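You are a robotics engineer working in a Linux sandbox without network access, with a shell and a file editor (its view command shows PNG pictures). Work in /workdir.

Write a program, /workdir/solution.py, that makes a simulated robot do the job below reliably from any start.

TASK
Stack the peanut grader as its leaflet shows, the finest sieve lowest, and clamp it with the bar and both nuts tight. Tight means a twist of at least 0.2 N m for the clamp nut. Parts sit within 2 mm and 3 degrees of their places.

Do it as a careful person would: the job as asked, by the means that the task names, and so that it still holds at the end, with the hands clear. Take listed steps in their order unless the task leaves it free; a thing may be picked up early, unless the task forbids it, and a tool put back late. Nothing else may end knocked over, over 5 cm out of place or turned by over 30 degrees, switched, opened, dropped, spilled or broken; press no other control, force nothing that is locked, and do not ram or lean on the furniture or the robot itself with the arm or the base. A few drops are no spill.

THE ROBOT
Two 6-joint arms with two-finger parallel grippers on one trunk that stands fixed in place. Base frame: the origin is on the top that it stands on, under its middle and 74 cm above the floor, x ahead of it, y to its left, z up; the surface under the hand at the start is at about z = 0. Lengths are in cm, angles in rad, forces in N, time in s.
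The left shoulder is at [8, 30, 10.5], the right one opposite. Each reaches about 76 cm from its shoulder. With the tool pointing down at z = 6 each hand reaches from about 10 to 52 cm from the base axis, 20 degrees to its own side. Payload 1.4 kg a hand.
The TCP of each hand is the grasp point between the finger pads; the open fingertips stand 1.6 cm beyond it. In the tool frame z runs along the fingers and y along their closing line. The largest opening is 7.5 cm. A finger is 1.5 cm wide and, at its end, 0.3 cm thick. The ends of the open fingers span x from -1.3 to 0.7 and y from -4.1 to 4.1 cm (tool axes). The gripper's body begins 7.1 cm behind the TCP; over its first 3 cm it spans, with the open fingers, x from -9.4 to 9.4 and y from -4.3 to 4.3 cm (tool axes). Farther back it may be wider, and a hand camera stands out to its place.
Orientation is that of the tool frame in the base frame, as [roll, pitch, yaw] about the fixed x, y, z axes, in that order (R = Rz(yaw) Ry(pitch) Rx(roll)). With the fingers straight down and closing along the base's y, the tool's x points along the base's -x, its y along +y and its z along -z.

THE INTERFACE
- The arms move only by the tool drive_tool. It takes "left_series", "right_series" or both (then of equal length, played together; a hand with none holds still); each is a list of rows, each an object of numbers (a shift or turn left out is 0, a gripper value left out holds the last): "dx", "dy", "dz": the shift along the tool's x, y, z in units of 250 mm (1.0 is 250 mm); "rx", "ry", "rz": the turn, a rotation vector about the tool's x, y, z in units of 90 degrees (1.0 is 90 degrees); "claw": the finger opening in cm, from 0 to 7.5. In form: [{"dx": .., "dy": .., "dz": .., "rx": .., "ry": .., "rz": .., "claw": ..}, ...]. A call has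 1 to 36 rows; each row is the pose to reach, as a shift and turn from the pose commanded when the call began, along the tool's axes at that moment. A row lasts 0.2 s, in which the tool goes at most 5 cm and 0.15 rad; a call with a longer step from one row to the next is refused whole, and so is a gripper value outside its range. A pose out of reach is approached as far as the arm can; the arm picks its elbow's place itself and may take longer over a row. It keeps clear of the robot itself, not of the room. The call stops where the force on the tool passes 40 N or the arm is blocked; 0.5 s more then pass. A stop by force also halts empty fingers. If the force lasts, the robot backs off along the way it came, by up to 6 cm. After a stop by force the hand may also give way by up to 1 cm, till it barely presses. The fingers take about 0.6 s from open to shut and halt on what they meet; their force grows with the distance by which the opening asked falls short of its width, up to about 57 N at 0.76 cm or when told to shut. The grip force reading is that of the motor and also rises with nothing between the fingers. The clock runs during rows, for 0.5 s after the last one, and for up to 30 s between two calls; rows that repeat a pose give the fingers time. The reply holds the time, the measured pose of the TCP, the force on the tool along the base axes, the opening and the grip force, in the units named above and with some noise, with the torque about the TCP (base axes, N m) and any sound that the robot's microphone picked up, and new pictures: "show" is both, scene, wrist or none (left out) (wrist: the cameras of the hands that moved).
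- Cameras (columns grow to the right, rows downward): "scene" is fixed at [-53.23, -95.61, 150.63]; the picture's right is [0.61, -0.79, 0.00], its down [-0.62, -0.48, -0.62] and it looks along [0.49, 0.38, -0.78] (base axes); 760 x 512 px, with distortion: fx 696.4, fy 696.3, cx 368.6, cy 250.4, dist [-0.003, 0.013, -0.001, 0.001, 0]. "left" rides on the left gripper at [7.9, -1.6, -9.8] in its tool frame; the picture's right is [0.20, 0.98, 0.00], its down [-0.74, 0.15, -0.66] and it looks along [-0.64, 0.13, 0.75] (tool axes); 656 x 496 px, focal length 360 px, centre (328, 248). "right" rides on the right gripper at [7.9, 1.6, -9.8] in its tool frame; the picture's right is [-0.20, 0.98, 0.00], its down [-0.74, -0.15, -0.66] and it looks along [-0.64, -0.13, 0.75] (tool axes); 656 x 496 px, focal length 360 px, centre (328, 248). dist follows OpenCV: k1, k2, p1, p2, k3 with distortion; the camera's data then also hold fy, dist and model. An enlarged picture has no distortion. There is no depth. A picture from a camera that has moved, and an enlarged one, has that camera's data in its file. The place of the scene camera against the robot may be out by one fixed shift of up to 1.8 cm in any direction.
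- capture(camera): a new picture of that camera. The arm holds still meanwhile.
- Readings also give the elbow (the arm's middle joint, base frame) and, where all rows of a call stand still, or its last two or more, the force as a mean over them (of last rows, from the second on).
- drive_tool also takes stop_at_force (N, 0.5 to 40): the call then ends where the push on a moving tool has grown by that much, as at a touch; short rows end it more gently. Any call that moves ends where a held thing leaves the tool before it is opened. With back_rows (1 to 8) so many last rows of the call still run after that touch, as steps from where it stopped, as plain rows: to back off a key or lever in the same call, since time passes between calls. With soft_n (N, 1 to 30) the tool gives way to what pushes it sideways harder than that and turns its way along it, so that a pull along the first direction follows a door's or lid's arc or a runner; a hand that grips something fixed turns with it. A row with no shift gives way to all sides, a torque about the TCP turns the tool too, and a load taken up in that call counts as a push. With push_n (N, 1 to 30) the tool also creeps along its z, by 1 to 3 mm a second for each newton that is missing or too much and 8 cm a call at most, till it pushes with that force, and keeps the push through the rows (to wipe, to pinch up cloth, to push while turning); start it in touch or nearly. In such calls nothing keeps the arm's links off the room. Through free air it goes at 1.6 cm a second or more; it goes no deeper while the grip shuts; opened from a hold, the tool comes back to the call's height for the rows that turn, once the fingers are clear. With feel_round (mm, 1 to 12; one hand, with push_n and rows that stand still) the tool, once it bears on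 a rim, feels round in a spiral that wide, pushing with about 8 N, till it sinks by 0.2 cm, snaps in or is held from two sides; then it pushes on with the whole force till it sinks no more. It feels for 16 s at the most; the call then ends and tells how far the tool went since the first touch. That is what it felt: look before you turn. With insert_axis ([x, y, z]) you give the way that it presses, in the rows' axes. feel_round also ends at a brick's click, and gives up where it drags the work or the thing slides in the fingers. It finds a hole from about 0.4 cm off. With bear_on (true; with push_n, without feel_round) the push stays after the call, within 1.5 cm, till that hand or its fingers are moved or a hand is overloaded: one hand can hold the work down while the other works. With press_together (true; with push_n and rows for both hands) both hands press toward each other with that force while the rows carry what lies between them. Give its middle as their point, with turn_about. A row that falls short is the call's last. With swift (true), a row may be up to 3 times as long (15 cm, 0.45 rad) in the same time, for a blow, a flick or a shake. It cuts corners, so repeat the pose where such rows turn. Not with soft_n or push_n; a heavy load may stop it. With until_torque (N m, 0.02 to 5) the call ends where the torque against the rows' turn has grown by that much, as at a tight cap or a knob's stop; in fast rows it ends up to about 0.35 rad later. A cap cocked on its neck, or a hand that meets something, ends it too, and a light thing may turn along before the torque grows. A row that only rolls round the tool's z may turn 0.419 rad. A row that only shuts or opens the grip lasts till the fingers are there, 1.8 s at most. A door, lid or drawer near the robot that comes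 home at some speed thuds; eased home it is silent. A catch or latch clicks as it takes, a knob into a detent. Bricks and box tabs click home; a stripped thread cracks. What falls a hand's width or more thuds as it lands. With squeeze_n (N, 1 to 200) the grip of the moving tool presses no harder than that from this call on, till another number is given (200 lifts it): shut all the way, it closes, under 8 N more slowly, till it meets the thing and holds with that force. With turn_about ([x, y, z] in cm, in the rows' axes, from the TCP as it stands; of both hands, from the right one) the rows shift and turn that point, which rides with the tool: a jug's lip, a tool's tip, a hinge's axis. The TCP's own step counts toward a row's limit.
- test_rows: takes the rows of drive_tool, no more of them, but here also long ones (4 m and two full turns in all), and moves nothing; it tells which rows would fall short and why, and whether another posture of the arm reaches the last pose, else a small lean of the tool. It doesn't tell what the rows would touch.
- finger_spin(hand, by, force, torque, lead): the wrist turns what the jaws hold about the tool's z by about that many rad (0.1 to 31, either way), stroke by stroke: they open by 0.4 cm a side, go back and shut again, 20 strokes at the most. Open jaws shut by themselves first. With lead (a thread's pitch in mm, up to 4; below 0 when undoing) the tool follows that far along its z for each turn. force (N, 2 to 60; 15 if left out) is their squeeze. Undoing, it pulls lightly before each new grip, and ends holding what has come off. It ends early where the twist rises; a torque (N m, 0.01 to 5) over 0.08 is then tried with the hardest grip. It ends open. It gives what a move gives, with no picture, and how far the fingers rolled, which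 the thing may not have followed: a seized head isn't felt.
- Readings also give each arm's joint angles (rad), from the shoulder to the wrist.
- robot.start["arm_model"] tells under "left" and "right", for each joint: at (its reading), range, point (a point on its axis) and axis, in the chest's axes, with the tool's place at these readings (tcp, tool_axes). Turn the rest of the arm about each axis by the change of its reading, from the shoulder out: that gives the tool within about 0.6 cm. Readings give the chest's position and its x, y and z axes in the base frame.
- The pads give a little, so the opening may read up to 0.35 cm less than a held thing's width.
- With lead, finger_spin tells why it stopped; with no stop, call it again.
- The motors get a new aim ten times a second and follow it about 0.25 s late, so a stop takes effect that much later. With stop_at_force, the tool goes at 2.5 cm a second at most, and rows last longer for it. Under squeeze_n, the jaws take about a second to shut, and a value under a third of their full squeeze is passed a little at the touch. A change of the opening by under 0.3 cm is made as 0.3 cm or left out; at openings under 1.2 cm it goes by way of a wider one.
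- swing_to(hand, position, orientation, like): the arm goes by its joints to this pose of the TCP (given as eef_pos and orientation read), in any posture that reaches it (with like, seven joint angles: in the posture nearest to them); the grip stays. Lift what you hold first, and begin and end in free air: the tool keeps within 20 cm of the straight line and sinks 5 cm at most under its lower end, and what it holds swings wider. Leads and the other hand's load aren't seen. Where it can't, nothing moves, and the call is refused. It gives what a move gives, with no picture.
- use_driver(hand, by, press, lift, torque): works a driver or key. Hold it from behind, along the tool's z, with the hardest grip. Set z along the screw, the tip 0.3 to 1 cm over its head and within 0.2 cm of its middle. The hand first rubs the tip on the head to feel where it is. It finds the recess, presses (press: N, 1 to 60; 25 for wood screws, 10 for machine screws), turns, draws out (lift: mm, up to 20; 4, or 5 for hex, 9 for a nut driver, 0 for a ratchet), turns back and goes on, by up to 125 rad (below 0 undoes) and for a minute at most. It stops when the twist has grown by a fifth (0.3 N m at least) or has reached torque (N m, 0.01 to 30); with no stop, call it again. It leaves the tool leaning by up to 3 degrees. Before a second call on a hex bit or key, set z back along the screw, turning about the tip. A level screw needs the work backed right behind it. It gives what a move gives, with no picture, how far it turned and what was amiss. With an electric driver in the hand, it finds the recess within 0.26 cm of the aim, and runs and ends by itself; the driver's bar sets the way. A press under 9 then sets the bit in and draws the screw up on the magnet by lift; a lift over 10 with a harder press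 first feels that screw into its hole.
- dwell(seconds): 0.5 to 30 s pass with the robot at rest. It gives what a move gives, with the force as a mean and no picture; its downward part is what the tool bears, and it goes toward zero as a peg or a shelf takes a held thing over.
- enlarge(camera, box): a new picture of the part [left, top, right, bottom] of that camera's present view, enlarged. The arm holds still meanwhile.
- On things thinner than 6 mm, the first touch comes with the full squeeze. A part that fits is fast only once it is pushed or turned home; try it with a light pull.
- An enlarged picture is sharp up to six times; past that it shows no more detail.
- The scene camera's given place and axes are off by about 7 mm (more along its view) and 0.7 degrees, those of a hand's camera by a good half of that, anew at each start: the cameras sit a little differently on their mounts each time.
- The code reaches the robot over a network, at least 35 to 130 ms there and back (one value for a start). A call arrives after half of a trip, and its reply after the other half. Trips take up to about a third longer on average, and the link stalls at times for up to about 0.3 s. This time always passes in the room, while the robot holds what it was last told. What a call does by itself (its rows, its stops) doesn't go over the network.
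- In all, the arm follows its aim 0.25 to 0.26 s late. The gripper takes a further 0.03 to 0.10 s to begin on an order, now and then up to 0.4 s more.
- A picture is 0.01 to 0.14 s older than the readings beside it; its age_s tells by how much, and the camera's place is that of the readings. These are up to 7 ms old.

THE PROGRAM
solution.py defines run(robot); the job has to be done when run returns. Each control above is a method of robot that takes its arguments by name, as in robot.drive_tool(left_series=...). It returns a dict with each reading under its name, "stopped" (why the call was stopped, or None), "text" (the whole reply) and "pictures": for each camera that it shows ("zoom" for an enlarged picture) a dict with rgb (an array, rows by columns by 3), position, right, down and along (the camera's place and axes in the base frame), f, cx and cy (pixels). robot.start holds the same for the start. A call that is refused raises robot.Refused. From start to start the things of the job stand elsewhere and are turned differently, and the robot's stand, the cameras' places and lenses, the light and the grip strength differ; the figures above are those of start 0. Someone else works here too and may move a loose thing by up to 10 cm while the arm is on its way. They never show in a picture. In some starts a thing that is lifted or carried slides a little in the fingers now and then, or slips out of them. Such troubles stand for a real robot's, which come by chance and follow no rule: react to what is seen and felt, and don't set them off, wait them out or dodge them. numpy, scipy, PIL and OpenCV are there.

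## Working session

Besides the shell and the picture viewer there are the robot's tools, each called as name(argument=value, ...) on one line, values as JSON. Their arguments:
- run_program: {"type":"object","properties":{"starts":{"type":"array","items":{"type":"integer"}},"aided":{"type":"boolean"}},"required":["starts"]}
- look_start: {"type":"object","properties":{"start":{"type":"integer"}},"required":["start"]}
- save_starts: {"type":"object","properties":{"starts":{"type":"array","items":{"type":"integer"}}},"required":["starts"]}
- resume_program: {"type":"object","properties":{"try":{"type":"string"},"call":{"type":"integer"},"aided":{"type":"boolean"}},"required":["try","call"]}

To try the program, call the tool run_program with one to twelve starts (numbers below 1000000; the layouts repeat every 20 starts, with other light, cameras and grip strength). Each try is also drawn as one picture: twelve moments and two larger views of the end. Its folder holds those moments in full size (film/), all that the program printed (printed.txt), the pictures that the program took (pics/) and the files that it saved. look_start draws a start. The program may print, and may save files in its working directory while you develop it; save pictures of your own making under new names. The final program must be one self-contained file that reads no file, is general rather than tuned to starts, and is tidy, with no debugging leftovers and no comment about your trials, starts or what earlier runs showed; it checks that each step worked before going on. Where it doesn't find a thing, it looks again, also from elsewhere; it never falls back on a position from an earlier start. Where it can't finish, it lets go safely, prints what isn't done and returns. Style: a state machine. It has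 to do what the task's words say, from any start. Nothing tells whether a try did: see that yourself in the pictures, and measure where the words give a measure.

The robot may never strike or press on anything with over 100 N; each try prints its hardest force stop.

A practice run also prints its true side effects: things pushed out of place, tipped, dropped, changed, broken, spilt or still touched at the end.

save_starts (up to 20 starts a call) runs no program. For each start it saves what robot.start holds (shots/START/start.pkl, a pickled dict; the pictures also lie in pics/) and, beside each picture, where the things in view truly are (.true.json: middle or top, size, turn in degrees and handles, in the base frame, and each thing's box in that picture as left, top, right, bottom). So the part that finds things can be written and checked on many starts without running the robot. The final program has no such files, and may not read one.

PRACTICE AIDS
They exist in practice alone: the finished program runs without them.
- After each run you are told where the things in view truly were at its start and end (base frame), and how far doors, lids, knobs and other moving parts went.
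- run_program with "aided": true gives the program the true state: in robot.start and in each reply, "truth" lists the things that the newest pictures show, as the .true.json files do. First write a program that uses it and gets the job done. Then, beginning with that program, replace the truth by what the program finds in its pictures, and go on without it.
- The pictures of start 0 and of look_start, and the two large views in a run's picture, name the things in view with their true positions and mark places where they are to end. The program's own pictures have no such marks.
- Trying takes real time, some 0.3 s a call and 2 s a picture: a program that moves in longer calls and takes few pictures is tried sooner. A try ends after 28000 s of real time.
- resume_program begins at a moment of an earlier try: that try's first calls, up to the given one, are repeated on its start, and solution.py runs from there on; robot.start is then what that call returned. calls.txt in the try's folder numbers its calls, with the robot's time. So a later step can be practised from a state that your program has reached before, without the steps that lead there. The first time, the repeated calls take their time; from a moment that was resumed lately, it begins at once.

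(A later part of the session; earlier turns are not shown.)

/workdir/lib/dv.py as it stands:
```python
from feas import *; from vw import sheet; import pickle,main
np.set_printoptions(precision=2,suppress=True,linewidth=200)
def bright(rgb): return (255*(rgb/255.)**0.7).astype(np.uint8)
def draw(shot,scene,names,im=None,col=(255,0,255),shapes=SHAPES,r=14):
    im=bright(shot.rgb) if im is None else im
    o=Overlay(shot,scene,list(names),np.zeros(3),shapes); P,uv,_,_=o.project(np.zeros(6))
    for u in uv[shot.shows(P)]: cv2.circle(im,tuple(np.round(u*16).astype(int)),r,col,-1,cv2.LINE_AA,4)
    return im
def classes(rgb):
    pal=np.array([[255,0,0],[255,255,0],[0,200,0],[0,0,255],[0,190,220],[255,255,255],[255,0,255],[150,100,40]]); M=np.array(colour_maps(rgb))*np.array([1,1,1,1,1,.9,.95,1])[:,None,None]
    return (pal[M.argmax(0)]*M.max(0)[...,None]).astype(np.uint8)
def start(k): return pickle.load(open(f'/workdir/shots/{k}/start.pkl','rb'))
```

```bash
cd /workdir; cat src/20_shapes.py | sed -n 1,214p; cat src/60_arm.py
```

```text
# ---------------------------------------------------------------------------------------------------
# The things. Each has its origin in the middle of its underside; stand and bar lie along their x.

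BOARD_TOP, BOARD_HALF = 1.2, np.array([38.0, 17.0])
POST_X, POST_TOP, SHOULDER, PLATE_TOP, COLLAR = 7.0, 20.3, 18.0, 1.4, 0.5
RING_HEIGHT, SKIRT, WALL_MIDDLE = 3.4, 0.65, 4.85
LID_HEIGHT, BAR_HEIGHT, NUT_HEIGHT, NUT_RADIUS = 2.8, 1.2, 1.4, 1.4
BAR_CORNERS = vector(*grid([-8.6, 8.6], [-1.2, 1.2], [0, BAR_HEIGHT]))
STACK = ("pan", "blue", "green", "yellow", "red", "lid")
SIEVES = STACK[1:-1]
NUTS = ("first nut", "second nut")
PARTS = STACK + ("bar",) + NUTS


@dataclass
class Box:
    half_x: float
    half_y: float
    low: float
    high: float

    def distance(self, x, y, z):
        return outside(np.abs(x) - self.half_x, np.abs(y) - self.half_y, np.maximum(self.low - z, z - self.high))

    def blocks(self, points, rays, near, far):
        for axis, half in enumerate((self.half_x, self.half_y)):
            near, far = clip_rays(points[:, axis], rays[:, axis], -half, half, near, far)
        return near < far


@dataclass
class Tube:
    inner: float
    outer: float
    low: float
    high: float
    x: float = 0.0

    def distance(self, x, y, z):
        radius = np.hypot(x - self.x, y)
        across = np.maximum(radius - self.outer, self.inner - radius) if self.inner else radius - self.outer
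        return outside(across, np.maximum(self.low - z, z - self.high))

    def blocks(self, points, rays, near, far):
        start = points[:, :2] - [self.x, 0]
        a, b, c = (rays[:, :2] ** 2).sum(1), (start * rays[:, :2]).sum(1), (start ** 2).sum(1)
        root = np.sqrt(np.maximum(b * b - a * (c - (self.outer - GRAZE) ** 2), 0))
        near, far = np.maximum(near, (-b - root) / a), np.minimum(far, (-b + root) / a)
        widest = np.maximum(near * (a * near + 2 * b), far * (a * far + 2 * b)) + c
        return (near < far) & (widest > (self.inner + GRAZE) ** 2 * (self.inner > 0))


GRAZE = 0.04


def outside(*gaps):
    """The signed distance from a solid, given the gaps to it along its axes."""
    return np.sqrt(sum(np.maximum(gap, 0) ** 2 for gap in gaps)) + np.minimum(np.max(gaps, axis=0), 0)


def clip_rays(start, rate, low, high, near, far):
    first, last = (low + GRAZE - start) / rate, (high - GRAZE - start) / rate
    return np.maximum(near, np.minimum(first, last)), np.minimum(far, np.maximum(first, last))


def circle(radius, z, count, x=0.0):
    """Edge points as rows of place and direction."""
    angle = (np.arange(count) + 0.5) * 2 * np.pi / count
    return vector(x + radius * np.cos(angle), radius * np.sin(angle), z, -np.sin(angle), np.cos(angle), 0)


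def segment(start, end, count):
    start, way = np.array(start, float), np.subtract(end, start)
    places = start + (np.arange(count)[:, None] + 0.5) / count * way
    return np.hstack([places, np.tile(way / norm(way), (count, 1))])


def rectangle(half_x, half_y, z, count_x, count_y):
    return np.vstack([segment([-half_x, s * half_y, z], [half_x, s * half_y, z], count_x) for s in (1, -1)]
                     + [segment([s * half_x, -half_y, z], [s * half_x, half_y, z], count_y) for s in (1, -1)])


def flanks(tube, eye, count):
    """The two lines that bound a tube as the eye sees it."""
    toward = eye[:2] - [tube.x, 0]
    angles = bearing(toward) + np.array([1, -1]) * np.arccos(min(1, tube.outer / (norm(toward) + 1e-9)))
    return np.vstack([segment([x, y, tube.low], [x, y, tube.high], count)
                      for x, y in zip(tube.x + tube.outer * np.cos(angles), tube.outer * np.sin(angles))])


@dataclass
class Shape:
    """Solids for collisions and occlusion, edges and coloured spots for vision, balls for carrying."""
    solids: list
    edges: list
    outlines: list
    spots: dict
    balls: np.ndarray = None
    height: float = 0.0
    radius: float = 0.0
    round: bool = True


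def rim_balls(z, size):
    return np.column_stack([circle(5 - size, z, 28)[:, :3], np.full(28, size)])


def ring_shape(colour):
    wall = Tube(4.71, 5.0, SKIRT, RING_HEIGHT)
    faces = [circle(radius, z, 16) for radius in (4.69, 5.0) for z in (1.3, 2.7)]
    return Shape([wall, Tube(0, 4.6, 0, SKIRT)],
                 [circle(4.98, 3.38, 56), circle(4.72, 3.31, 56), circle(5.0, 0.68, 32), circle(4.6, 0.1, 48), circle(4.7, 1.0, 32)],
                 [(wall, 10)],
                 {colour: np.vstack(faces), "not " + colour: circle(5.9, 0, 20)},
                 np.vstack([rim_balls(z, 0.6) for z in (0.6, 2.8)]), RING_HEIGHT, 5.0)


def lid_shape():
    knob = Tube(0, 1.35, 1.0, LID_HEIGHT)
    return Shape([Tube(0, 5.0, SKIRT, 1.0), Tube(0, 4.6, 0, SKIRT), knob],
                 [circle(5.0, 1.0, 64), circle(1.35, LID_HEIGHT, 24), circle(1.35, 1.0, 24)], [(knob, 6)],
                 {"steel": np.vstack([circle(2.8, 1.0, 12), circle(4.2, 1.0, 16)]), "not steel": circle(5.9, 0, 20),
                  "black": np.vstack([circle(0.7, LID_HEIGHT, 8), circle(1.35, 1.9, 12)])},
                 rim_balls(0.5, 0.5), LID_HEIGHT, 5.0)


def bar_shape():
    holes = [circle(0.5, z, 16, x) for x in (POST_X, -POST_X) for z in (0, BAR_HEIGHT)]
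    corners = [segment(low, high, 4) for low, high in BAR_CORNERS.reshape(4, 2, 3)]
    beyond = [segment([9.6 * x, 1.2 * y, BAR_HEIGHT], [13 * x, 1.2 * y, BAR_HEIGHT], 4) for x in (1, -1) for y in (1, -1)]
    return Shape([Box(8.6, 1.2, 0, BAR_HEIGHT)],
                 [rectangle(8.6, 1.2, BAR_HEIGHT, 16, 7), rectangle(8.6, 1.2, 0, 12, 7)] + holes + corners, [],
                 {"steel": np.vstack([rectangle(5.5, 0.6, z, 10, 1) for z in (0, BAR_HEIGHT)]),
                  "not steel": rectangle(9.6, 2.2, 0, 10, 2),
                  "not edge": np.vstack(beyond)},
                 np.vstack([chain([-8, y, 0.6], [8, y, 0.6], 17, 0.6) for y in (0.6, -0.6)]), BAR_HEIGHT, 8.7, False)


def nut_shape():
    head = Tube(0.43, NUT_RADIUS, 0.4, NUT_HEIGHT)
    return Shape([head, Tube(0.43, 0.85, 0, 0.4)],
                 [circle(1.37, NUT_HEIGHT - 0.01, 28), circle(1.37, 0.41, 28), circle(0.83, 0, 16), circle(0.42, NUT_HEIGHT - 0.03, 10)],
                 [(head, 4)],
                 {"black": np.vstack([circle(0.9, NUT_HEIGHT, 10), circle(NUT_RADIUS, 0.9, 12), circle(1.1, 0.4, 10)]),
                  "not black": np.vstack([circle(2.2, 0, 12), circle(2.2, NUT_HEIGHT, 12)])},
                 np.column_stack([circle(0.7, 0.7, 6)[:, :3], np.full(6, 0.7)]), NUT_HEIGHT, NUT_RADIUS)


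def stand_shape():
    posts = [Tube(0, 0.69, PLATE_TOP, SHOULDER, x) for x in (POST_X, -POST_X)]
    studs = [Tube(0, 0.39, SHOULDER, POST_TOP - 0.3, x) for x in (POST_X, -POST_X)]
    edges = [rectangle(9.46, 6.21, PLATE_TOP - GRAZE, 30, 20), rectangle(9.46, 6.21, 0, 15, 10)]
    edges += [circle(radius, z, 32) for radius in (4.74, 5.24) for z in (PLATE_TOP, PLATE_TOP + COLLAR)]
    edges += [circle(radius, z, 10, x) for x in (POST_X, -POST_X)
              for radius, z in ((0.69, SHOULDER), (0.69, PLATE_TOP), (0.3, POST_TOP))]
    slate = [rectangle(8.6, 5.5, PLATE_TOP, 8, 5), circle(3.0, PLATE_TOP, 10)]
    return Shape([Box(9.46, 6.21, 0, PLATE_TOP - GRAZE), Tube(4.74, 5.24, 1.0, PLATE_TOP + COLLAR)] + posts + studs,
                 edges, [(post, 24) for post in posts] + [(stud, 4) for stud in studs],
                 {"slate": np.vstack(slate), "not slate": rectangle(10.6, 7.3, 0, 9, 6)},
                 None, POST_TOP, 11.4, False)


def posts_shape():
    """The stand without its plate, for pictures that show only its upper part."""
    stand = stand_shape()
    edges = [circle(radius, z, 16, x) for x in (POST_X, -POST_X) for radius, z in ((0.69, SHOULDER), (0.3, POST_TOP))]
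    return replace(stand, edges=edges, outlines=[(tube, count + 6) for tube, count in stand.outlines], spots={})


def board_shape():
    return Shape([Box(*BOARD_HALF, 0, BOARD_TOP)],
                 [rectangle(*BOARD_HALF, BOARD_TOP, 70, 32), rectangle(*BOARD_HALF, 0, 35, 16)], [],
                 {"wood": rectangle(*BOARD_HALF - 1.5, BOARD_TOP, 30, 14), "not wood": rectangle(*BOARD_HALF + 1.5, 0, 30, 14)},
                 None, BOARD_TOP, 41.7, False)


SHAPES = {"board": board_shape(), "stand": stand_shape(), "posts": posts_shape(), "pan": ring_shape("steel"),
          "lid": lid_shape(), "bar": bar_shape(),
          **{name: ring_shape(name) for name in SIEVES}, **{name: nut_shape() for name in NUTS}}


def distance(solids, frame, points):
    x, y, z = np.moveaxis((points - frame[:3, 3]) @ frame[:3, :3], -1, 0)
    return np.min([solid.distance(x, y, z) for solid in solids], axis=0)


def centre_of(name, frame):
    return apply(frame, SHAPES[name].height / 2 * UP)


def bottom_of(name, frame):
    return apply(frame, np.vstack(SHAPES[name].edges)[:, :3])[:, 2].min()


def overturned(nut):
    """The pose in which a nut looks much the same, but has its boss on the other side."""
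    return nut @ pose(turn(0, np.pi), (NUT_HEIGHT + 0.4 * np.sin(slant(nut))) * UP)


def edge_gap(board, points):
    """How far inside the board's edge the points lie."""
    return (BOARD_HALF - np.abs(apply(inverse(board), points)[..., :2])).min(-1)


def hidden(solids, frame, points, eye):
    """Which points the solids hide from the eye."""
    back = inverse(frame)
    points = apply(back, points)
    rays = apply(back, eye) - points
    rays[np.abs(rays) < 1e-9] = 1e-9
    out = np.zeros(len(points), bool)
    for solid in solids:
        out |= solid.blocks(points, rays, *clip_rays(points[:, 2], rays[:, 2], solid.low, solid.high, 0, 1))
    return out
# ---------------------------------------------------------------------------------------------------
# Driving the arms

FRICTION = np.array([0.006, 0.022, 0.02, 0.023, 0.018, 0.016])
GIVE = np.array([0.3, 0.3, 0.3, 3.1, 3.1, 3.1]) * 1e-3
MASSES = {"bar": 0.39, "pan": 0.24, "lid": 0.2, **dict.fromkeys(SIEVES, 0.12), **dict.fromkeys(NUTS, 0.03)}
SQUEEZE = 200
MISHAPS = ("out of reach", "leant on")


def usual_lags(hand, joints):
    """How far the joints trail their commands, going down and up; the shoulder does so the more, the more it bears."""
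    shoulder, _, _, wrist, _ = skeleton(hand, joints)[1]
    torque = 0.105 * UPPER_ARM * np.sin(joints[1]) + 0.205 * norm((wrist - shoulder)[:2])
    lags = np.array([-FRICTION, FRICTION]) - [0, 0, 0.003, 0.003, 0, 0]
    lags[:, 1] = -0.007 - 0.003 * abs(torque), 0.007 + 0.0015 * abs(torque)
    return lags


class Arm:
    """One arm. Its joints are soft, so commands lead the wanted angles by what friction holds back.

    Both arms share the record of their commanded poses, as a stop of either resets both.
    """

    def __init__(self, robot, hand, commands):
        self.robot, self.hand, self.reply, self.commands = robot, hand, robot.start, commands
        picture = robot.start["pictures"][hand]
        self.given_mount = inverse(self.reading) @ camera_pose(picture)
        self.mount, self.offsets = self.given_mount, np.zeros(6)
        self.gains = white_balance(picture["rgb"])
        self.extra_lags = np.zeros((2, 6))
        self.load = None

    @property
    def reading(self):
        rot = Rotation.from_euler("xyz", self.reply[self.hand + "_orientation"]).as_matrix()
        return pose(rot, self.reply[self.hand + "_eef_pos"])

    @property
    def joints(self):
        return joints_for(self.hand, self.reading)

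    @property
    def tool(self):
        """Where the tool truly is, as far as the calibration knows."""
        return forward(self.hand, self.joints + self.offsets)

    @property
    def opening(self):
        return self.reply[self.hand + "_opening"]

    @property
    def twist(self):
        """The torque on the tool about the vertical."""
        return self.reply[self.hand + "_wrist_torque"][2]

    def commanded(self):
        """The commanded pose; where that is unknown, the arm is first told to stay as it is."""
        if self.hand not in self.commands:
            here, keys = self.reading, ("_eef_pos", "_orientation", "_joint angles")
            position, orientation, like = (list(self.reply[self.hand + key]) for key in keys)
            try:
                self.reply = self.robot.swing_to(hand=self.hand, position=position, orientation=orientation, like=like)
            except self.robot.Refused:
                pass
            self.commands[self.hand] = here
        return self.commands[self.hand]

    def lags(self, joints):
        return usual_lags(self.hand, joints) + self.extra_lags

    def sag(self, joints):
        """How far commands must lead the joints to bear the load's weight."""
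        if self.load is None:
            return np.zeros(6)
        heights = (forward(self.hand, joints + 1e-4 * np.eye(7, 6)) @ self.load.frame)[:, 2, 3]
        return MASSES[self.load.name] * GIVE * (heights[:6] - heights[6]) / 1e-4

    def send(self, commands, claw=None, **options):
        commands = through(self.commanded(), commands, 4.5, 0.14)
        for first in range(0, len(commands), 36):
            batch = commands[first:first + 36]
            steps = offset(np.eye(4), inverse(self.commanded()) @ batch) / ([25] * 3 + [np.pi / 2] * 3)
            rows = [dict(zip(("dx", "dy", "dz", "rx", "ry", "rz"), step.tolist())) for step in steps]
            if claw is not None:
                rows[0]["claw"] = float(claw)
            self.reply = self.robot.drive_tool(**{self.hand + "_series": rows}, **options)
            self.commands[self.hand] = batch[-1]
            mishap = self.reply["stopped"] or next((words for words in MISHAPS if words in self.reply["text"]), None)
            if mishap:
                self.commands.clear()
                raise Trouble(f"{self.hand} arm: {mishap}")

    def follow(self, tools, free=True):
        """Move through true tool poses. In free air, the friction is learnt from where the joints come to rest."""
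        aims = joints_for(self.hand, np.asarray(tools)) - self.offsets
        if joint_margin(aims).min() < min(0, joint_margin(self.joints)) - 0.03:
            raise Trouble(f"the {self.hand} hand does not reach that far")
        push = joints_for(self.hand, self.commanded()) - self.joints - self.sag(self.joints)
        held, run, commands = self.joints, np.zeros(6), []
        for aim in aims:
            change = np.where(np.abs(aim - held) > 0.0015, aim - held, 0)
            push = np.where(change == 0, 0.5 * push, np.choose(change > 0, self.lags(aim)))
            run, held = np.where(run * change > 0, run, 0) + change, held + change
            commands.append(np.clip(held + push + self.sag(aim), JOINT_LOW + 0.01, JOINT_HIGH - 0.01))
        self.send(forward(self.hand, np.array(commands + commands[-1:] * 2)))
        if free:
            if norm(self.tool[:3, 3] - tools[-1][:3, 3]) > 2.0:
                raise Trouble(f"the {self.hand} hand is held back")
            observed = commands[-1] - self.joints - self.sag(self.joints) - usual_lags(self.hand, self.joints)
            sound = (np.array([-run, run]) > 0.012) & (np.abs(observed) < FRICTION)
            self.extra_lags += 0.45 * sound * (observed - self.extra_lags)

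    def line(self, goal, shift=1.5, free=True):
        self.follow(straight(self.tool, goal, shift), free)

    def settle(self, goal, tolerance=0.07, tries=5):
        """Creep up on a pose in free air. A twitch of the last joint makes the arm take even the smallest step."""
        aim = joints_for(self.hand, goal) - self.offsets
        limits, sag = usual_lags(self.hand, aim) + np.outer([-1.15, 1.15], FRICTION), self.sag(aim)
        for _ in range(tries):
            error = offset(self.tool, goal)
            if norm(error[:3] * [1, 1, 0.5]) < tolerance and norm(error[3:]) < 0.003 + tolerance / 10:
                break
            short = aim - self.joints
            push = joints_for(self.hand, self.commanded()) - self.joints - sag
            lag = np.choose(short > 0, self.lags(aim))
            push = np.where(np.abs(short) > 0.0017, np.where(push / lag > 0.7, push, 0.7 * lag) + 0.75 * short, 0.6 * push)
            push = np.clip(push, *limits)
            twitch = np.copysign(0.022, push) * (np.arange(6) == 5)
            self.send(forward(self.hand, self.joints + sag + np.array([push, push - twitch, push])))

    def feel_round(self, force):
        """Press the load down and feel round with it till it sinks."""
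        self.relax()
        down = self.commanded()[:3, :3].T @ -UP
        self.reply = self.robot.drive_tool(**{self.hand + "_series": [{}] * 3}, push_n=force, feel_round=5, insert_axis=down.tolist())
        self.commands.clear()

    def relax(self):
        """Stop pushing: command the pose that the arm has."""
        self.send([self.reading])

    def open(self, opening):
        if abs(self.opening - opening) > 0.25:
            self.send([self.commanded()] * 2, claw=opening, squeeze_n=SQUEEZE)

    def shut(self, squeeze=SQUEEZE):
        self.send([self.commanded()] * 2, claw=0, squeeze_n=squeeze)

    def shot(self, picture, masked=True):
        tool = self.tool
        shot = Shot(picture, tool @ self.mount, self.gains)
        shot.arm, shot.joints = self, self.joints
        in_front = False
        if self.load is not None and self.load.name == "bar":
            in_front = shot.silhouette(apply(tool @ self.load.frame, BAR_CORNERS), 14)
        for hull in gripper_hulls(self.opening) if masked else ():
            is_far = hull[:, 1].min() * self.mount[1, 3] < 0 < hull[:, 1].min() * hull[:, 1].max()
            shot.free[shot.silhouette(apply(tool, hull), 5) & ~np.logical_and(in_front, is_far)] = 0
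        return shot

    def look(self):
        self.send([self.commanded()], show="wrist")
        return self.shot(self.reply["pictures"][self.hand])


class Calibration:
    """A Kalman filter over each arm's joint offsets and camera mount, and the stand's place and turn."""

    def __init__(self, world):
        self.world = world
        self.state = np.zeros(27)
        self.covariance = np.diag(np.square(([0.03] * 6 + [0.35] * 3 + [0.009] * 3) * 2 + [1, 1, 1]))
        self.kept = self.state.copy(), self.covariance.copy()

    def keep(self):
        """Make what is known now the point to restart from."""
        self.kept = self.state.copy(), self.covariance.copy()

    def restart(self):
        self.state, self.covariance = (array.copy() for array in self.kept)
        self.publish()

    @staticmethod
    def part(arm):
        return slice(0, 12) if arm.hand == "left" else slice(12, 24)

    def tool(self, shot, state):
        return forward(shot.arm.hand, shot.joints + state[..., self.part(shot.arm)][..., :6])

    def camera(self, shot, state):
        return self.tool(shot, state) @ nudged(shot.arm.given_mount, state[..., self.part(shot.arm)][..., 6:])

    @staticmethod
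    def stand(state):
        return flat(state[..., 24], state[..., 25], BOARD_TOP, state[..., 26])

    def reset_stand(self, frame, shift, yaw):
        """Start anew from a guess at the stand's pose."""
        self.state[24:] = *frame[:2, 3], bearing(frame[:3, 0])
        self.covariance[24:], self.covariance[:, 24:] = 0, 0
        self.covariance[24:, 24:] = np.diag(np.square([shift, shift, yaw]))
        self.publish()

    def loosen(self, shift, yaw):
        """Allow for the stand having been pushed a little."""
        self.covariance[24:, 24:] += np.diag(np.square([shift, shift, yaw]))

    def linearised(self, shot, expected, seen, state):
        """The misfit between a frame that the state expects and the camera saw, its slopes, and the joints' play."""
        states = state + 1e-5 * np.vstack([np.zeros(27), np.eye(27)])
        misfits = offset(expected(states), self.camera(shot, states) @ inverse(shot.camera) @ seen)
        slopes = (misfits[1:] - misfits[0]).T / 1e-5
        joints = slopes[:, self.part(shot.arm)][:, :6]
        return misfits[0], slopes, joints @ joints.T * 0.003 ** 2 + spread(0.04, 0.04, 0.15, 0.15)

    def doubt(self, shot):
        """The covariance of the stand's pose as a shot would show it."""
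        _, slopes, play = self.linearised(shot, self.stand, self.stand(self.state), self.state)
        return slopes @ self.covariance @ slopes.T + play

    def observe(self, shot, expected, fit):
        state = self.state
        for _ in range(3):
            misfit, slopes, play = self.linearised(shot, expected, fit.frame, state)
            gain = self.covariance @ slopes.T @ np.linalg.inv(slopes @ self.covariance @ slopes.T + play + 2 * fit.covariance)
            state = self.state - gain @ (misfit + slopes @ (self.state - state))
        self.state, self.covariance = state, self.covariance - gain @ slopes @ self.covariance
        self.publish()

    def publish(self):
        world = self.world
        for arm in world.arms.values():
            own = self.state[self.part(arm)]
            arm.offsets, arm.mount = own[:6], nudged(arm.given_mount, own[6:])
        if "stand" in world.things:
            change = self.stand(self.state) @ inverse(world.things["stand"])
            for name in ["stand"] + world.built:
                world.things[name] = change @ world.things[name]
```

```bash
cd /workdir; python lib/vf.py 046_start129 -c 1131 1135 1137 1151 1160 1174; cp view/a.png view/b.png; python lib/vf.py 046_start129 1131 1139 1152 1156 1161 1177
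```

```text
(no output)
```

View /workdir/view/b.png

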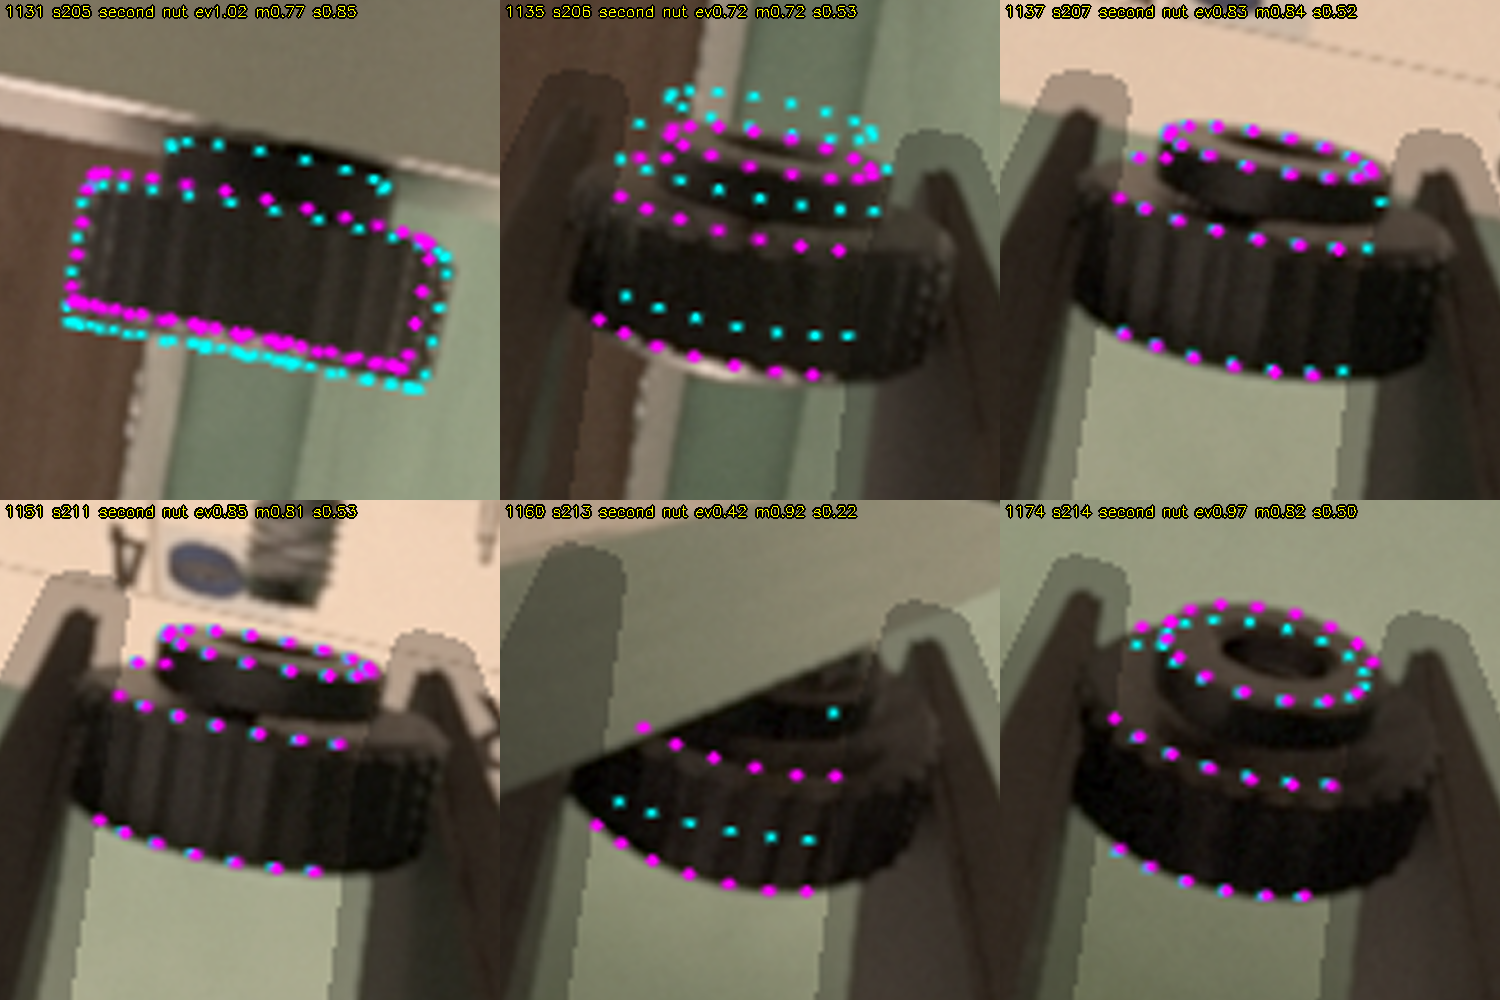

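View /workdir/view/a.png

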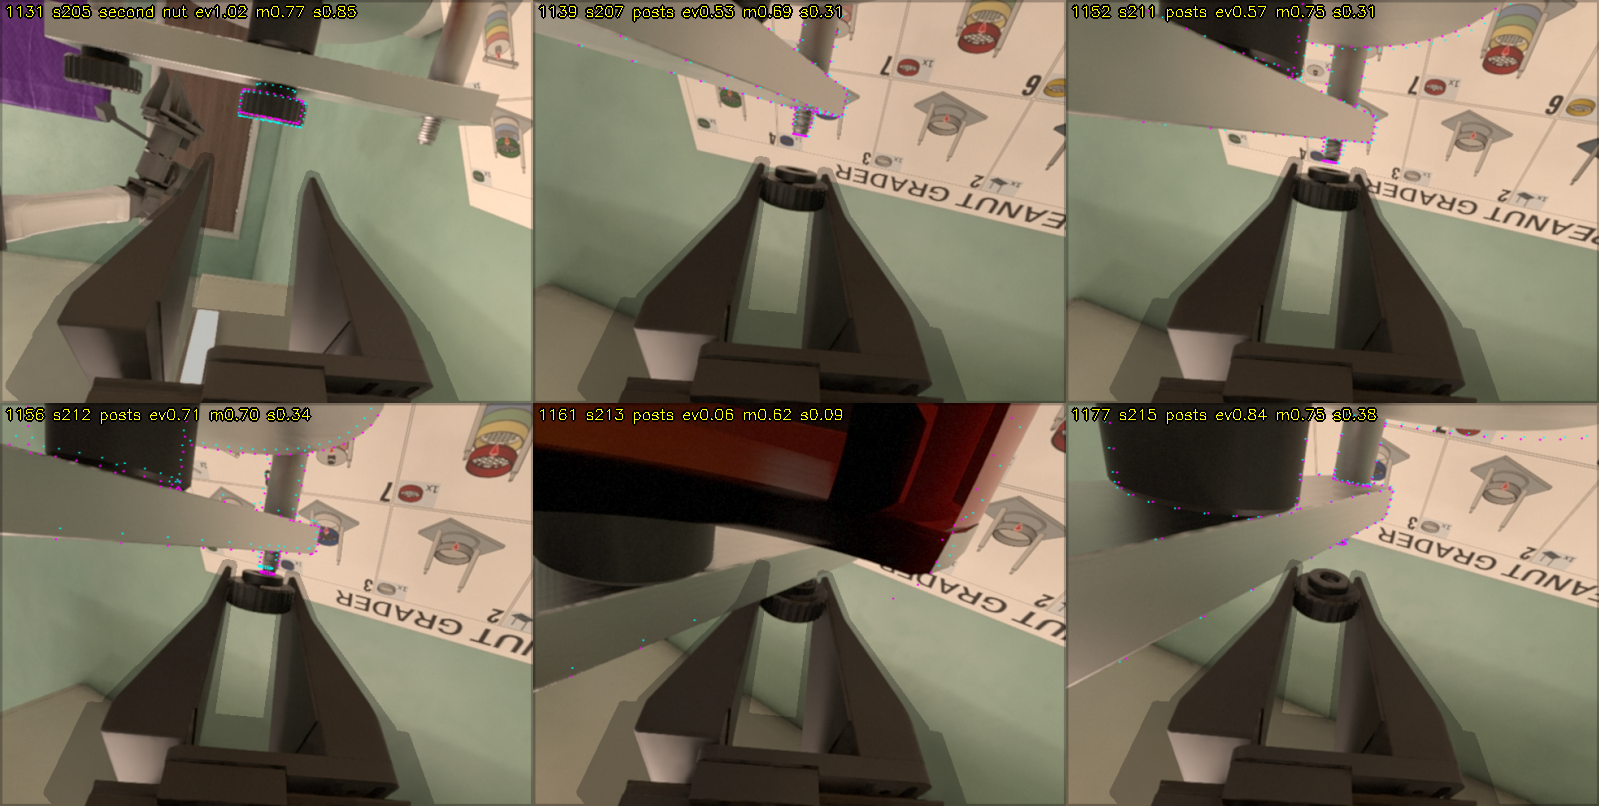

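```bash
cd /workdir; cat src/40_plans.py
```

```text
# ---------------------------------------------------------------------------------------------------
# Choosing grips

LEANS = np.arange(10, 76, 5) * DEG
HOVER, RETREAT, RAISED, END_ON = 5.0, 2.5, 0.35, 57 * DEG
DESCENT = np.outer([HOVER, 2, 0], UP)
GOOD_ROOM, LEAST_ROOM = 2.2, 0.3
TUMBLED, ON_ITS_SIDE = 35 * DEG, 70 * DEG


@dataclass
class Transfer:
    """One pick and place. The goal is the thing's seat, or a stop on the way where the grip can change.

    Lean, side and heading give the grip at the pick; hold is the tool's pose at the goal, in the goal's axes.
    """
    name: str
    arm: "Arm"
    lean: float
    side: float
    heading: float
    goal: np.ndarray
    hold: np.ndarray
    final: bool
    troubles: int = 0


@dataclass
class Stroke:
    """The arc of headings along which a hand turns a nut down."""
    arm: "Arm"
    lean: float
    first: float
    last: float
    merit: float

    def tools(self, nut):
        count = int((self.first - self.last) / (6 * DEG)) + 2
        return grip_pose(NUTS[0], nut, np.linspace(self.first, self.last, count), self.lean)


def way_back(tools):
    """The way of the open fingers back along a stroke: raised, so that their tips don't catch on the bar."""
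    return shifted(tools, np.outer(RAISED * np.minimum(np.arange(len(tools)) / 2, 1), UP))[::-1]


def is_ring(name):
    return name in STACK[:-1]


def grip_opening(name):
    return 2.4 if is_ring(name) else 3.3 if name == "bar" else 4.6


def release_opening(name):
    return 1.6 if is_ring(name) else 3.3 if name == "bar" else 4.2


def grip_pose(name, frame, heading, lean, side=0.0):
    """The tool's pose for a grip: on a ring's wall to one side, on the bar at or before its middle, else centred."""
    fingers = leaning(0.0, lean)
    pad = fingers @ ([-0.5, 0, 0.4] if is_ring(name) else [0, 0, 1.1])
    lowest = np.minimum((fingers @ [0.6, 0, 1.6])[..., 2], (fingers @ [-0.4, 0, 1.6])[..., 2])
    ahead, aside = (3.0 * side, 0.0) if name == "bar" else (0.0, WALL_MIDDLE * side)
    within = pose(fingers, vector(ahead - pad[..., 0], aside, (1.25 if name in STACK else 0.27) - lowest))
    return pose(upright(frame[:3, 2]) @ turn(2, heading), frame[:3, 3]) @ within


def tumbled_grip(frame, heading, lean):
    """The tool's pose for a grip across the head of a nut that does not stand upright."""
    if np.sin(slant(frame)) > 0.3:
        heading = heading + wrap(bearing(frame[:3, 2]) - heading, np.pi)
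    fingers = leaning(heading, lean)
    place = apply(frame, 0.9 * UP) - fingers @ [0, 0, 1.0]
    ground = bottom_of(NUTS[0], frame)
    lowest = place[..., 2] + np.minimum((fingers @ [0.6, 0, 1.6])[..., 2], (fingers @ [-0.4, 0, 1.6])[..., 2])
    return pose(fingers, place + np.maximum(ground + 0.2 - lowest, 0)[..., None] * UP)


def leans_for(name):
    """The leans of a grip; the bar is not held so that the camera sees it just end on."""
    return LEANS[np.abs(LEANS - END_ON) > 10 * DEG] if name == "bar" else LEANS


def descent(name, lean):
    """Shifts from a grip on the way down to it. The hand looks from the first two, and at the bar never end on."""
    least = 6.8 * (name == "bar") * np.greater(lean, END_ON)[..., None]
    return np.maximum([HOVER, 3.2, 1.6, 0], least * [1, 1, 0.5, 0])[..., None] * UP


def sides_for(name):
    return np.array([1.0, -1.0] if is_ring(name) else [0.0, -1.0, 1.0] if name == "bar" else [0.0])


def headings_for(name, frame, step):
    if name == "bar":
        return wrap(bearing(upright(frame[:3, 2]).T @ frame[:3, 0]) + np.array([0, np.pi]))
    return np.arange(-165, 166, step) * DEG


def beside(hand, tools):
    """The shift of the held bar that uncovers the studs to the hand's camera."""
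    return 2.6 * SIDE[hand] * tools[..., :3, 1] * [1, 1, 0]


def approach(name, hand, tools, side, stand):
    """Shifts from the tool's pose at a seat, in the order in which the thing comes in; the last is the hand's way out."""
    if name not in STACK:
        aside = beside(hand, tools) * (name == "bar")
        tip = (POST_TOP - SHOULDER - (0 if name == "bar" else BAR_HEIGHT)) * UP
        return np.stack([aside + tip + 1.8 * UP, aside + tip + 0.8 * UP, 0 * aside + tip, 0 * aside,
                         0 * aside + (RETREAT + (name in NUTS)) * UP], -2)
    way = side * (tools[..., :3, 1] @ stand[:3, 1]) if is_ring(name) else tools[..., :3, 2] @ stand[:3, 1]
    out = -np.sign(way + 1e-9)[..., None] * stand[:3, 1] * (-1 if is_ring(name) else 1)
    return np.stack([far * out + high * UP for far, high in ((11.5, 3.2), (7.5, 3.0), (3.5, 2.4), (0, 1.8), (0, 0), (0, RETREAT))], -2)


def grip_table(world, name, frame, seat=False, step=5):
    """The room that each grip (arm, lean, side) has on a thing at this pose, and its best heading."""
    world, headings = world.supposing(name, None if seat else frame), headings_for(name, frame, step)
    lean, side, heading = np.meshgrid(leans_for(name), sides_for(name), headings, indexing="ij")
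    tools = grip_pose(name, frame, heading, lean, side)
    touch = world.bearers(frame) | {name}
    opening = release_opening(name) if seat else grip_opening(name)
    rooms, best = [], []
    for arm in world.arms.values():
        shifts = approach(name, arm.hand, tools, side, world.things["stand"]) if seat else descent(name, lean)
        room = world.clearance(arm, shifted(tools[..., None, :, :], shifts), opening, touch=touch)
        room = np.minimum(room.min(-1), GOOD_ROOM + 1)
        if seat and name in NUTS:
            room = np.min([np.roll(room, back, -1) for back in range(13)], axis=0)
        askew = np.abs(wrap(heading - bearing(frame[:3, 3] - arm_base(arm.hand))))
        merit = np.minimum(room, GOOD_ROOM) + 0.2 * (room - GOOD_ROOM - 1) - 0.1 * askew
        rooms.append(merit.max(-1) + 0.4)
        best.append(headings[merit.argmax(-1)])
    return np.array(rooms), np.array(best)


def free_spots(world, name, count):
    """Poses on the board where a thing could be put down, the roomiest first."""
    board, shape = world.things["board"], SHAPES[name]
    along, across, yaw = grid(np.arange(-30, 31, 5), np.arange(-12, 13, 4), [0] if shape.round else np.arange(6) * np.pi / 6)
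    spots = board @ flat(along, across, BOARD_TOP, yaw)
    points = apply(spots, shape.balls[:, :3])
    room = np.full(len(spots), 7.0)
    for other, frame in world.things.items():
        if other not in (name, "board"):
            room = np.minimum(room, distance(SHAPES[other].solids, frame, points).min(1))
    score = room - 0.08 * norm(spots[:, :2, 3] - [30, 0]) + RANDOM.uniform(0, 2, len(spots))
    return [spots[i] for i in np.argsort(-score) if room[i] > 2.5][:count]


def stops_for(world, name):
    """Where a thing can rest while the grip changes. On top of the stack, bar and nuts can be taken from the side."""
    stops = free_spots(world, name, 30 if name == "bar" else 10)
    if name == "bar":
        across = bearing(world.things["stand"][:3, 0])
        knob = world.things["lid"][:3, 3] + LID_HEIGHT * UP
        stops += [flat(*knob, across + angle * DEG) for angle in range(40, 141, 10)]
    if name in NUTS:
        stops.append(shifted(world.things["bar"], BAR_HEIGHT * UP))
    return stops


def plan_transfer(world, name, seats, toll=0.3, failures=()):
    """The first step of the roomiest way to bring a thing to one of the seats.

    Each stop counts as toll less room; grips like those of transfers that failed count as less roomy, too.
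    """
    best_lean = (40 if name == "bar" else 35 if name in NUTS else 20) * DEG
    liking = -0.8 * np.abs(leans_for(name) - best_lean)[:, None] - 0.3 * (sides_for(name) > 0) * (name == "bar")
    hands, leans, sides = np.meshgrid(list(world.arms), leans_for(name), sides_for(name), indexing="ij")
    grudge = sum(((hands == old.arm.hand) * (0.15 + 0.35 * (np.abs(leans - old.lean) < 7 * DEG) * (sides == old.side))
                  for old in failures if old.name == name), np.zeros(leans.shape))
    frames = [world.things[name]] + seats
    tables = [grip_table(world, name, frame, seat=index > 0) for index, frame in enumerate(frames)]

    def link(first, second):
        rooms = np.minimum(tables[first][0], tables[second][0])
        rooms = np.where(rooms < LEAST_ROOM, rooms - 1000, rooms - grudge)
        merit = rooms + 0.1 * (tables[first][0] + tables[second][0]) + liking
        choice = np.unravel_index(merit.argmax(), merit.shape)
        return rooms[choice], choice

    worth = {index: np.inf for index in range(1, len(frames))}
    if max(link(0, index)[0] for index in worth) < 1.3:
        frames += stops_for(world, name)
        tables += [grip_table(world, name, frame, step=15) for frame in frames[len(tables):]]
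        for _ in range(2):
            worth |= {stop: max(min(link(stop, onward)[0], value) for onward, value in worth.items()) - toll
                      for stop in range(len(seats) + 1, len(frames))}
    goal = max(worth, key=lambda index: min(link(0, index)[0] - toll * (index > len(seats)), worth[index]))
    room, choice = link(0, goal)
    if room < -500:
        raise Trouble(f"no grip reaches the {name}")
    arm, lean, side = list(world.arms.values())[choice[0]], leans_for(name)[choice[1]], sides_for(name)[choice[2]]
    hold = inverse(frames[goal]) @ grip_pose(name, frames[goal], tables[goal][1][choice], lean, side)
    return Transfer(name, arm, lean, side, tables[0][1][choice], frames[goal], hold, goal <= len(seats))


def plan_righting(world, name):
    """A transfer that pitches a tumbled nut as near to upright as the hand can, and sets it down to fall flat."""
    frame, spots = world.things[name], np.array(free_spots(world, name, 8))
    heading, lean = grid(np.arange(-150, 151, 15) * DEG, np.arange(-35, 56, 5) * DEG)
    picks, fingers = tumbled_grip(frame, heading, lean), leaning(heading, lean)
    places = pose(fingers, spots[:, None, :3, 3] + 1.3 * UP - fingers @ [0, 0, 1.0])
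    tilts = np.arccos(np.clip(frame[:3, 2] @ picks[:, :3, :3] @ fingers[:, 2].T, -1, 1))
    best, plan = -np.inf, None
    for arm in world.arms.values():
        at_pick, at_place = (world.clearance(arm, shifted(tools[..., None, :, :], DESCENT), grip_opening(name),
                                             touch={name}).min(-1) for tools in (picks, places))
        rooms = np.minimum(at_pick[:, None], at_place.max(0))
        merit = np.where(rooms > LEAST_ROOM, np.minimum(rooms, 1.5) - np.maximum(tilts, 0.3) / (15 * DEG), -np.inf)
        merit += RANDOM.uniform(0, 0.1, len(lean))
        pick, place = np.unravel_index(merit.argmax(), merit.shape)
        if merit[pick, place] > best:
            spot, hold = at_place[:, place].argmax(), inverse(frame) @ picks[pick]
            goal = places[spot, place] @ inverse(hold)
            goal = shifted(goal, (BOARD_TOP - bottom_of(name, goal)) * UP)
            best, plan = merit[pick, place], Transfer(name, arm, lean[pick], 0.0, heading[pick], goal, hold, False)
    if plan is None:
        raise Trouble(f"no grip reaches the tumbled {name}")
    return plan


def clamped(load):
    """The load's pose nearest to the one noted that the shut fingers allow: square between them, and centred."""
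    frame = load.frame
    for axis in (2, 0) if load.name == "bar" else (2,):
        along = frame[:3, axis]
        frame = nudged(frame, np.r_[0, 0, 0, np.cross(along, along * [1, 0, 1] / norm(along * [1, 0, 1]))])
    return shifted(frame, [0, np.sign(frame[1, 3]) * WALL_MIDDLE * is_ring(load.name) - frame[1, 3], 0])


def tool_for(load, goal, hold):
    """The tool's pose that brings the load to a goal, held about as planned."""
    yaw = bearing((hold @ load.frame)[:3, 0])
    return goal @ flat(0, 0, 0, yaw if SHAPES[load.name].round else np.pi * np.round(yaw / np.pi)) @ inverse(load.frame)


def orbit(tool, frame, angles):
    """The tool's poses as it turns about a frame's z axis."""
    return frame @ flat(0, 0, 0, angles) @ inverse(frame) @ tool


def best_stroke(world, arms, leans, nut):
    """The long and roomy stroke that turns a nut down best."""
    headings = np.arange(-165, 166, 5) * DEG
    tools = grip_pose(NUTS[0], nut, *np.meshgrid(headings, leans))
    strokes = []
    for arm in arms:
        rooms = np.min([world.clearance(arm, shifted(tools, rise * UP), release_opening(NUTS[0]), touch=set(world.things))
                        for rise in (0, 1.5)], axis=0)
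        for lean, room in zip(leans, rooms):
            for count in range(5, 27):
                least = np.lib.stride_tricks.sliding_window_view(room, count).min(1)
                start = least.argmax()
                merit = 3 * min(least[start], 1.6) + 0.2 * least[start] + 0.12 * count - 3 * abs(lean - 35 * DEG)
                if least[start] > LEAST_ROOM:
                    strokes.append(Stroke(arm, lean, headings[start + count - 1], headings[start], merit))
    if not strokes:
        raise Trouble("no hand has room to turn the nut")
    return max(strokes, key=lambda stroke: stroke.merit)


def view_poses(world, arm, target, nearest, farthest, opening):
    """Tool poses with room to spare from which the hand's camera has a point in view below the fingers."""
    count = 1500
    radial = bearing(target - arm_base(arm.hand))
    rot = leaning(radial + RANDOM.uniform(-1.6, 1.6, count), RANDOM.uniform(-10, 50, count) * DEG,
                  RANDOM.uniform(-0.3, 0.3, count))
    rays = vector(RANDOM.uniform(-0.25, 0.25, count), RANDOM.uniform(-0.38, -0.15, count), 1)
    within = apply(arm.mount, rays * RANDOM.uniform(nearest, farthest, (count, 1)))
    tools = pose(rot, target - (rot @ within[..., None])[..., 0])
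    return tools[(world.clearance(arm, tools, opening) > 3.5) & (tools[:, 2, 3] > 9)]


def clarity(shot, points, cameras=None):
    """How well a shot shows each point on the table, from 0 to 1, or would if it were taken from other cameras' poses."""
    cameras = shot.camera if cameras is None else cameras
    rays = cameras[..., None, :3, 3] - points
    shown = shot.shows(apply(shot.camera @ inverse(cameras), points).reshape(-1, 3)).reshape(rays.shape[:-1])
    return shown * ramp(rays[..., 2] / norm(rays), 0.3, 0.75) * np.minimum(1, 0.11 * shot.focal / norm(rays))


def plan_sweep(world, places, shots, count):
    """Arms and tool poses whose pictures add most to what the shots show of some places."""
    options, views = [], []
    for arm in world.arms.values():
        params = RANDOM.uniform([12, -5, 9, -2.2, -0.4, -0.5], [48, 52, 34, 2.2, 0.9, 0.5], (5000, 6))
        tools = from_params(params * [1, SIDE[arm.hand], 1, 1, 1, 1])
        tools = tools[joint_margin(joints_for(arm.hand, tools)) > 0.1]
        tools = tools[world.clearance(arm, tools, arm.opening) > 3.0]
        options += [(arm, tool) for tool in tools]
        views.append(clarity(arm.shot(arm.robot.start["pictures"][arm.hand]), places, tools @ arm.mount))
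    views, chosen = np.vstack(views), []
    cover = sum((clarity(shot, places) for shot in shots), np.zeros(len(places)))
    eyes = np.array([(tool @ arm.mount)[:3, 3] for arm, tool in options])
    while len(chosen) < count and views.any():
        best = (-np.expm1(-2 * views) @ np.exp(-2 * cover)).argmax()
        chosen.append(options[best])
        cover += views[best]
        views[norm(eyes - eyes[best]) < 8] = 0
    return sorted(chosen, key=lambda option: (option[0].hand, to_params(option[1])[3]))


def rest_pose(world, arm):
    """A pose out of the other arm's way, swung as far outward as there is room."""
    height = 18.0 if "board" in world.things else 28.0
    swing = SIDE[arm.hand] * np.array([45, 35, 25, 15, 5, 0, -10]) * DEG
    tools = pose(leaning(swing, (height - 3) * 1.3 * DEG), arm_base(arm.hand) + vector(30 * np.cos(swing), 30 * np.sin(swing), height - 10.5))
    return tools[np.argmax(np.minimum(world.clearance(arm, tools, 2.4), 3.0))]
```

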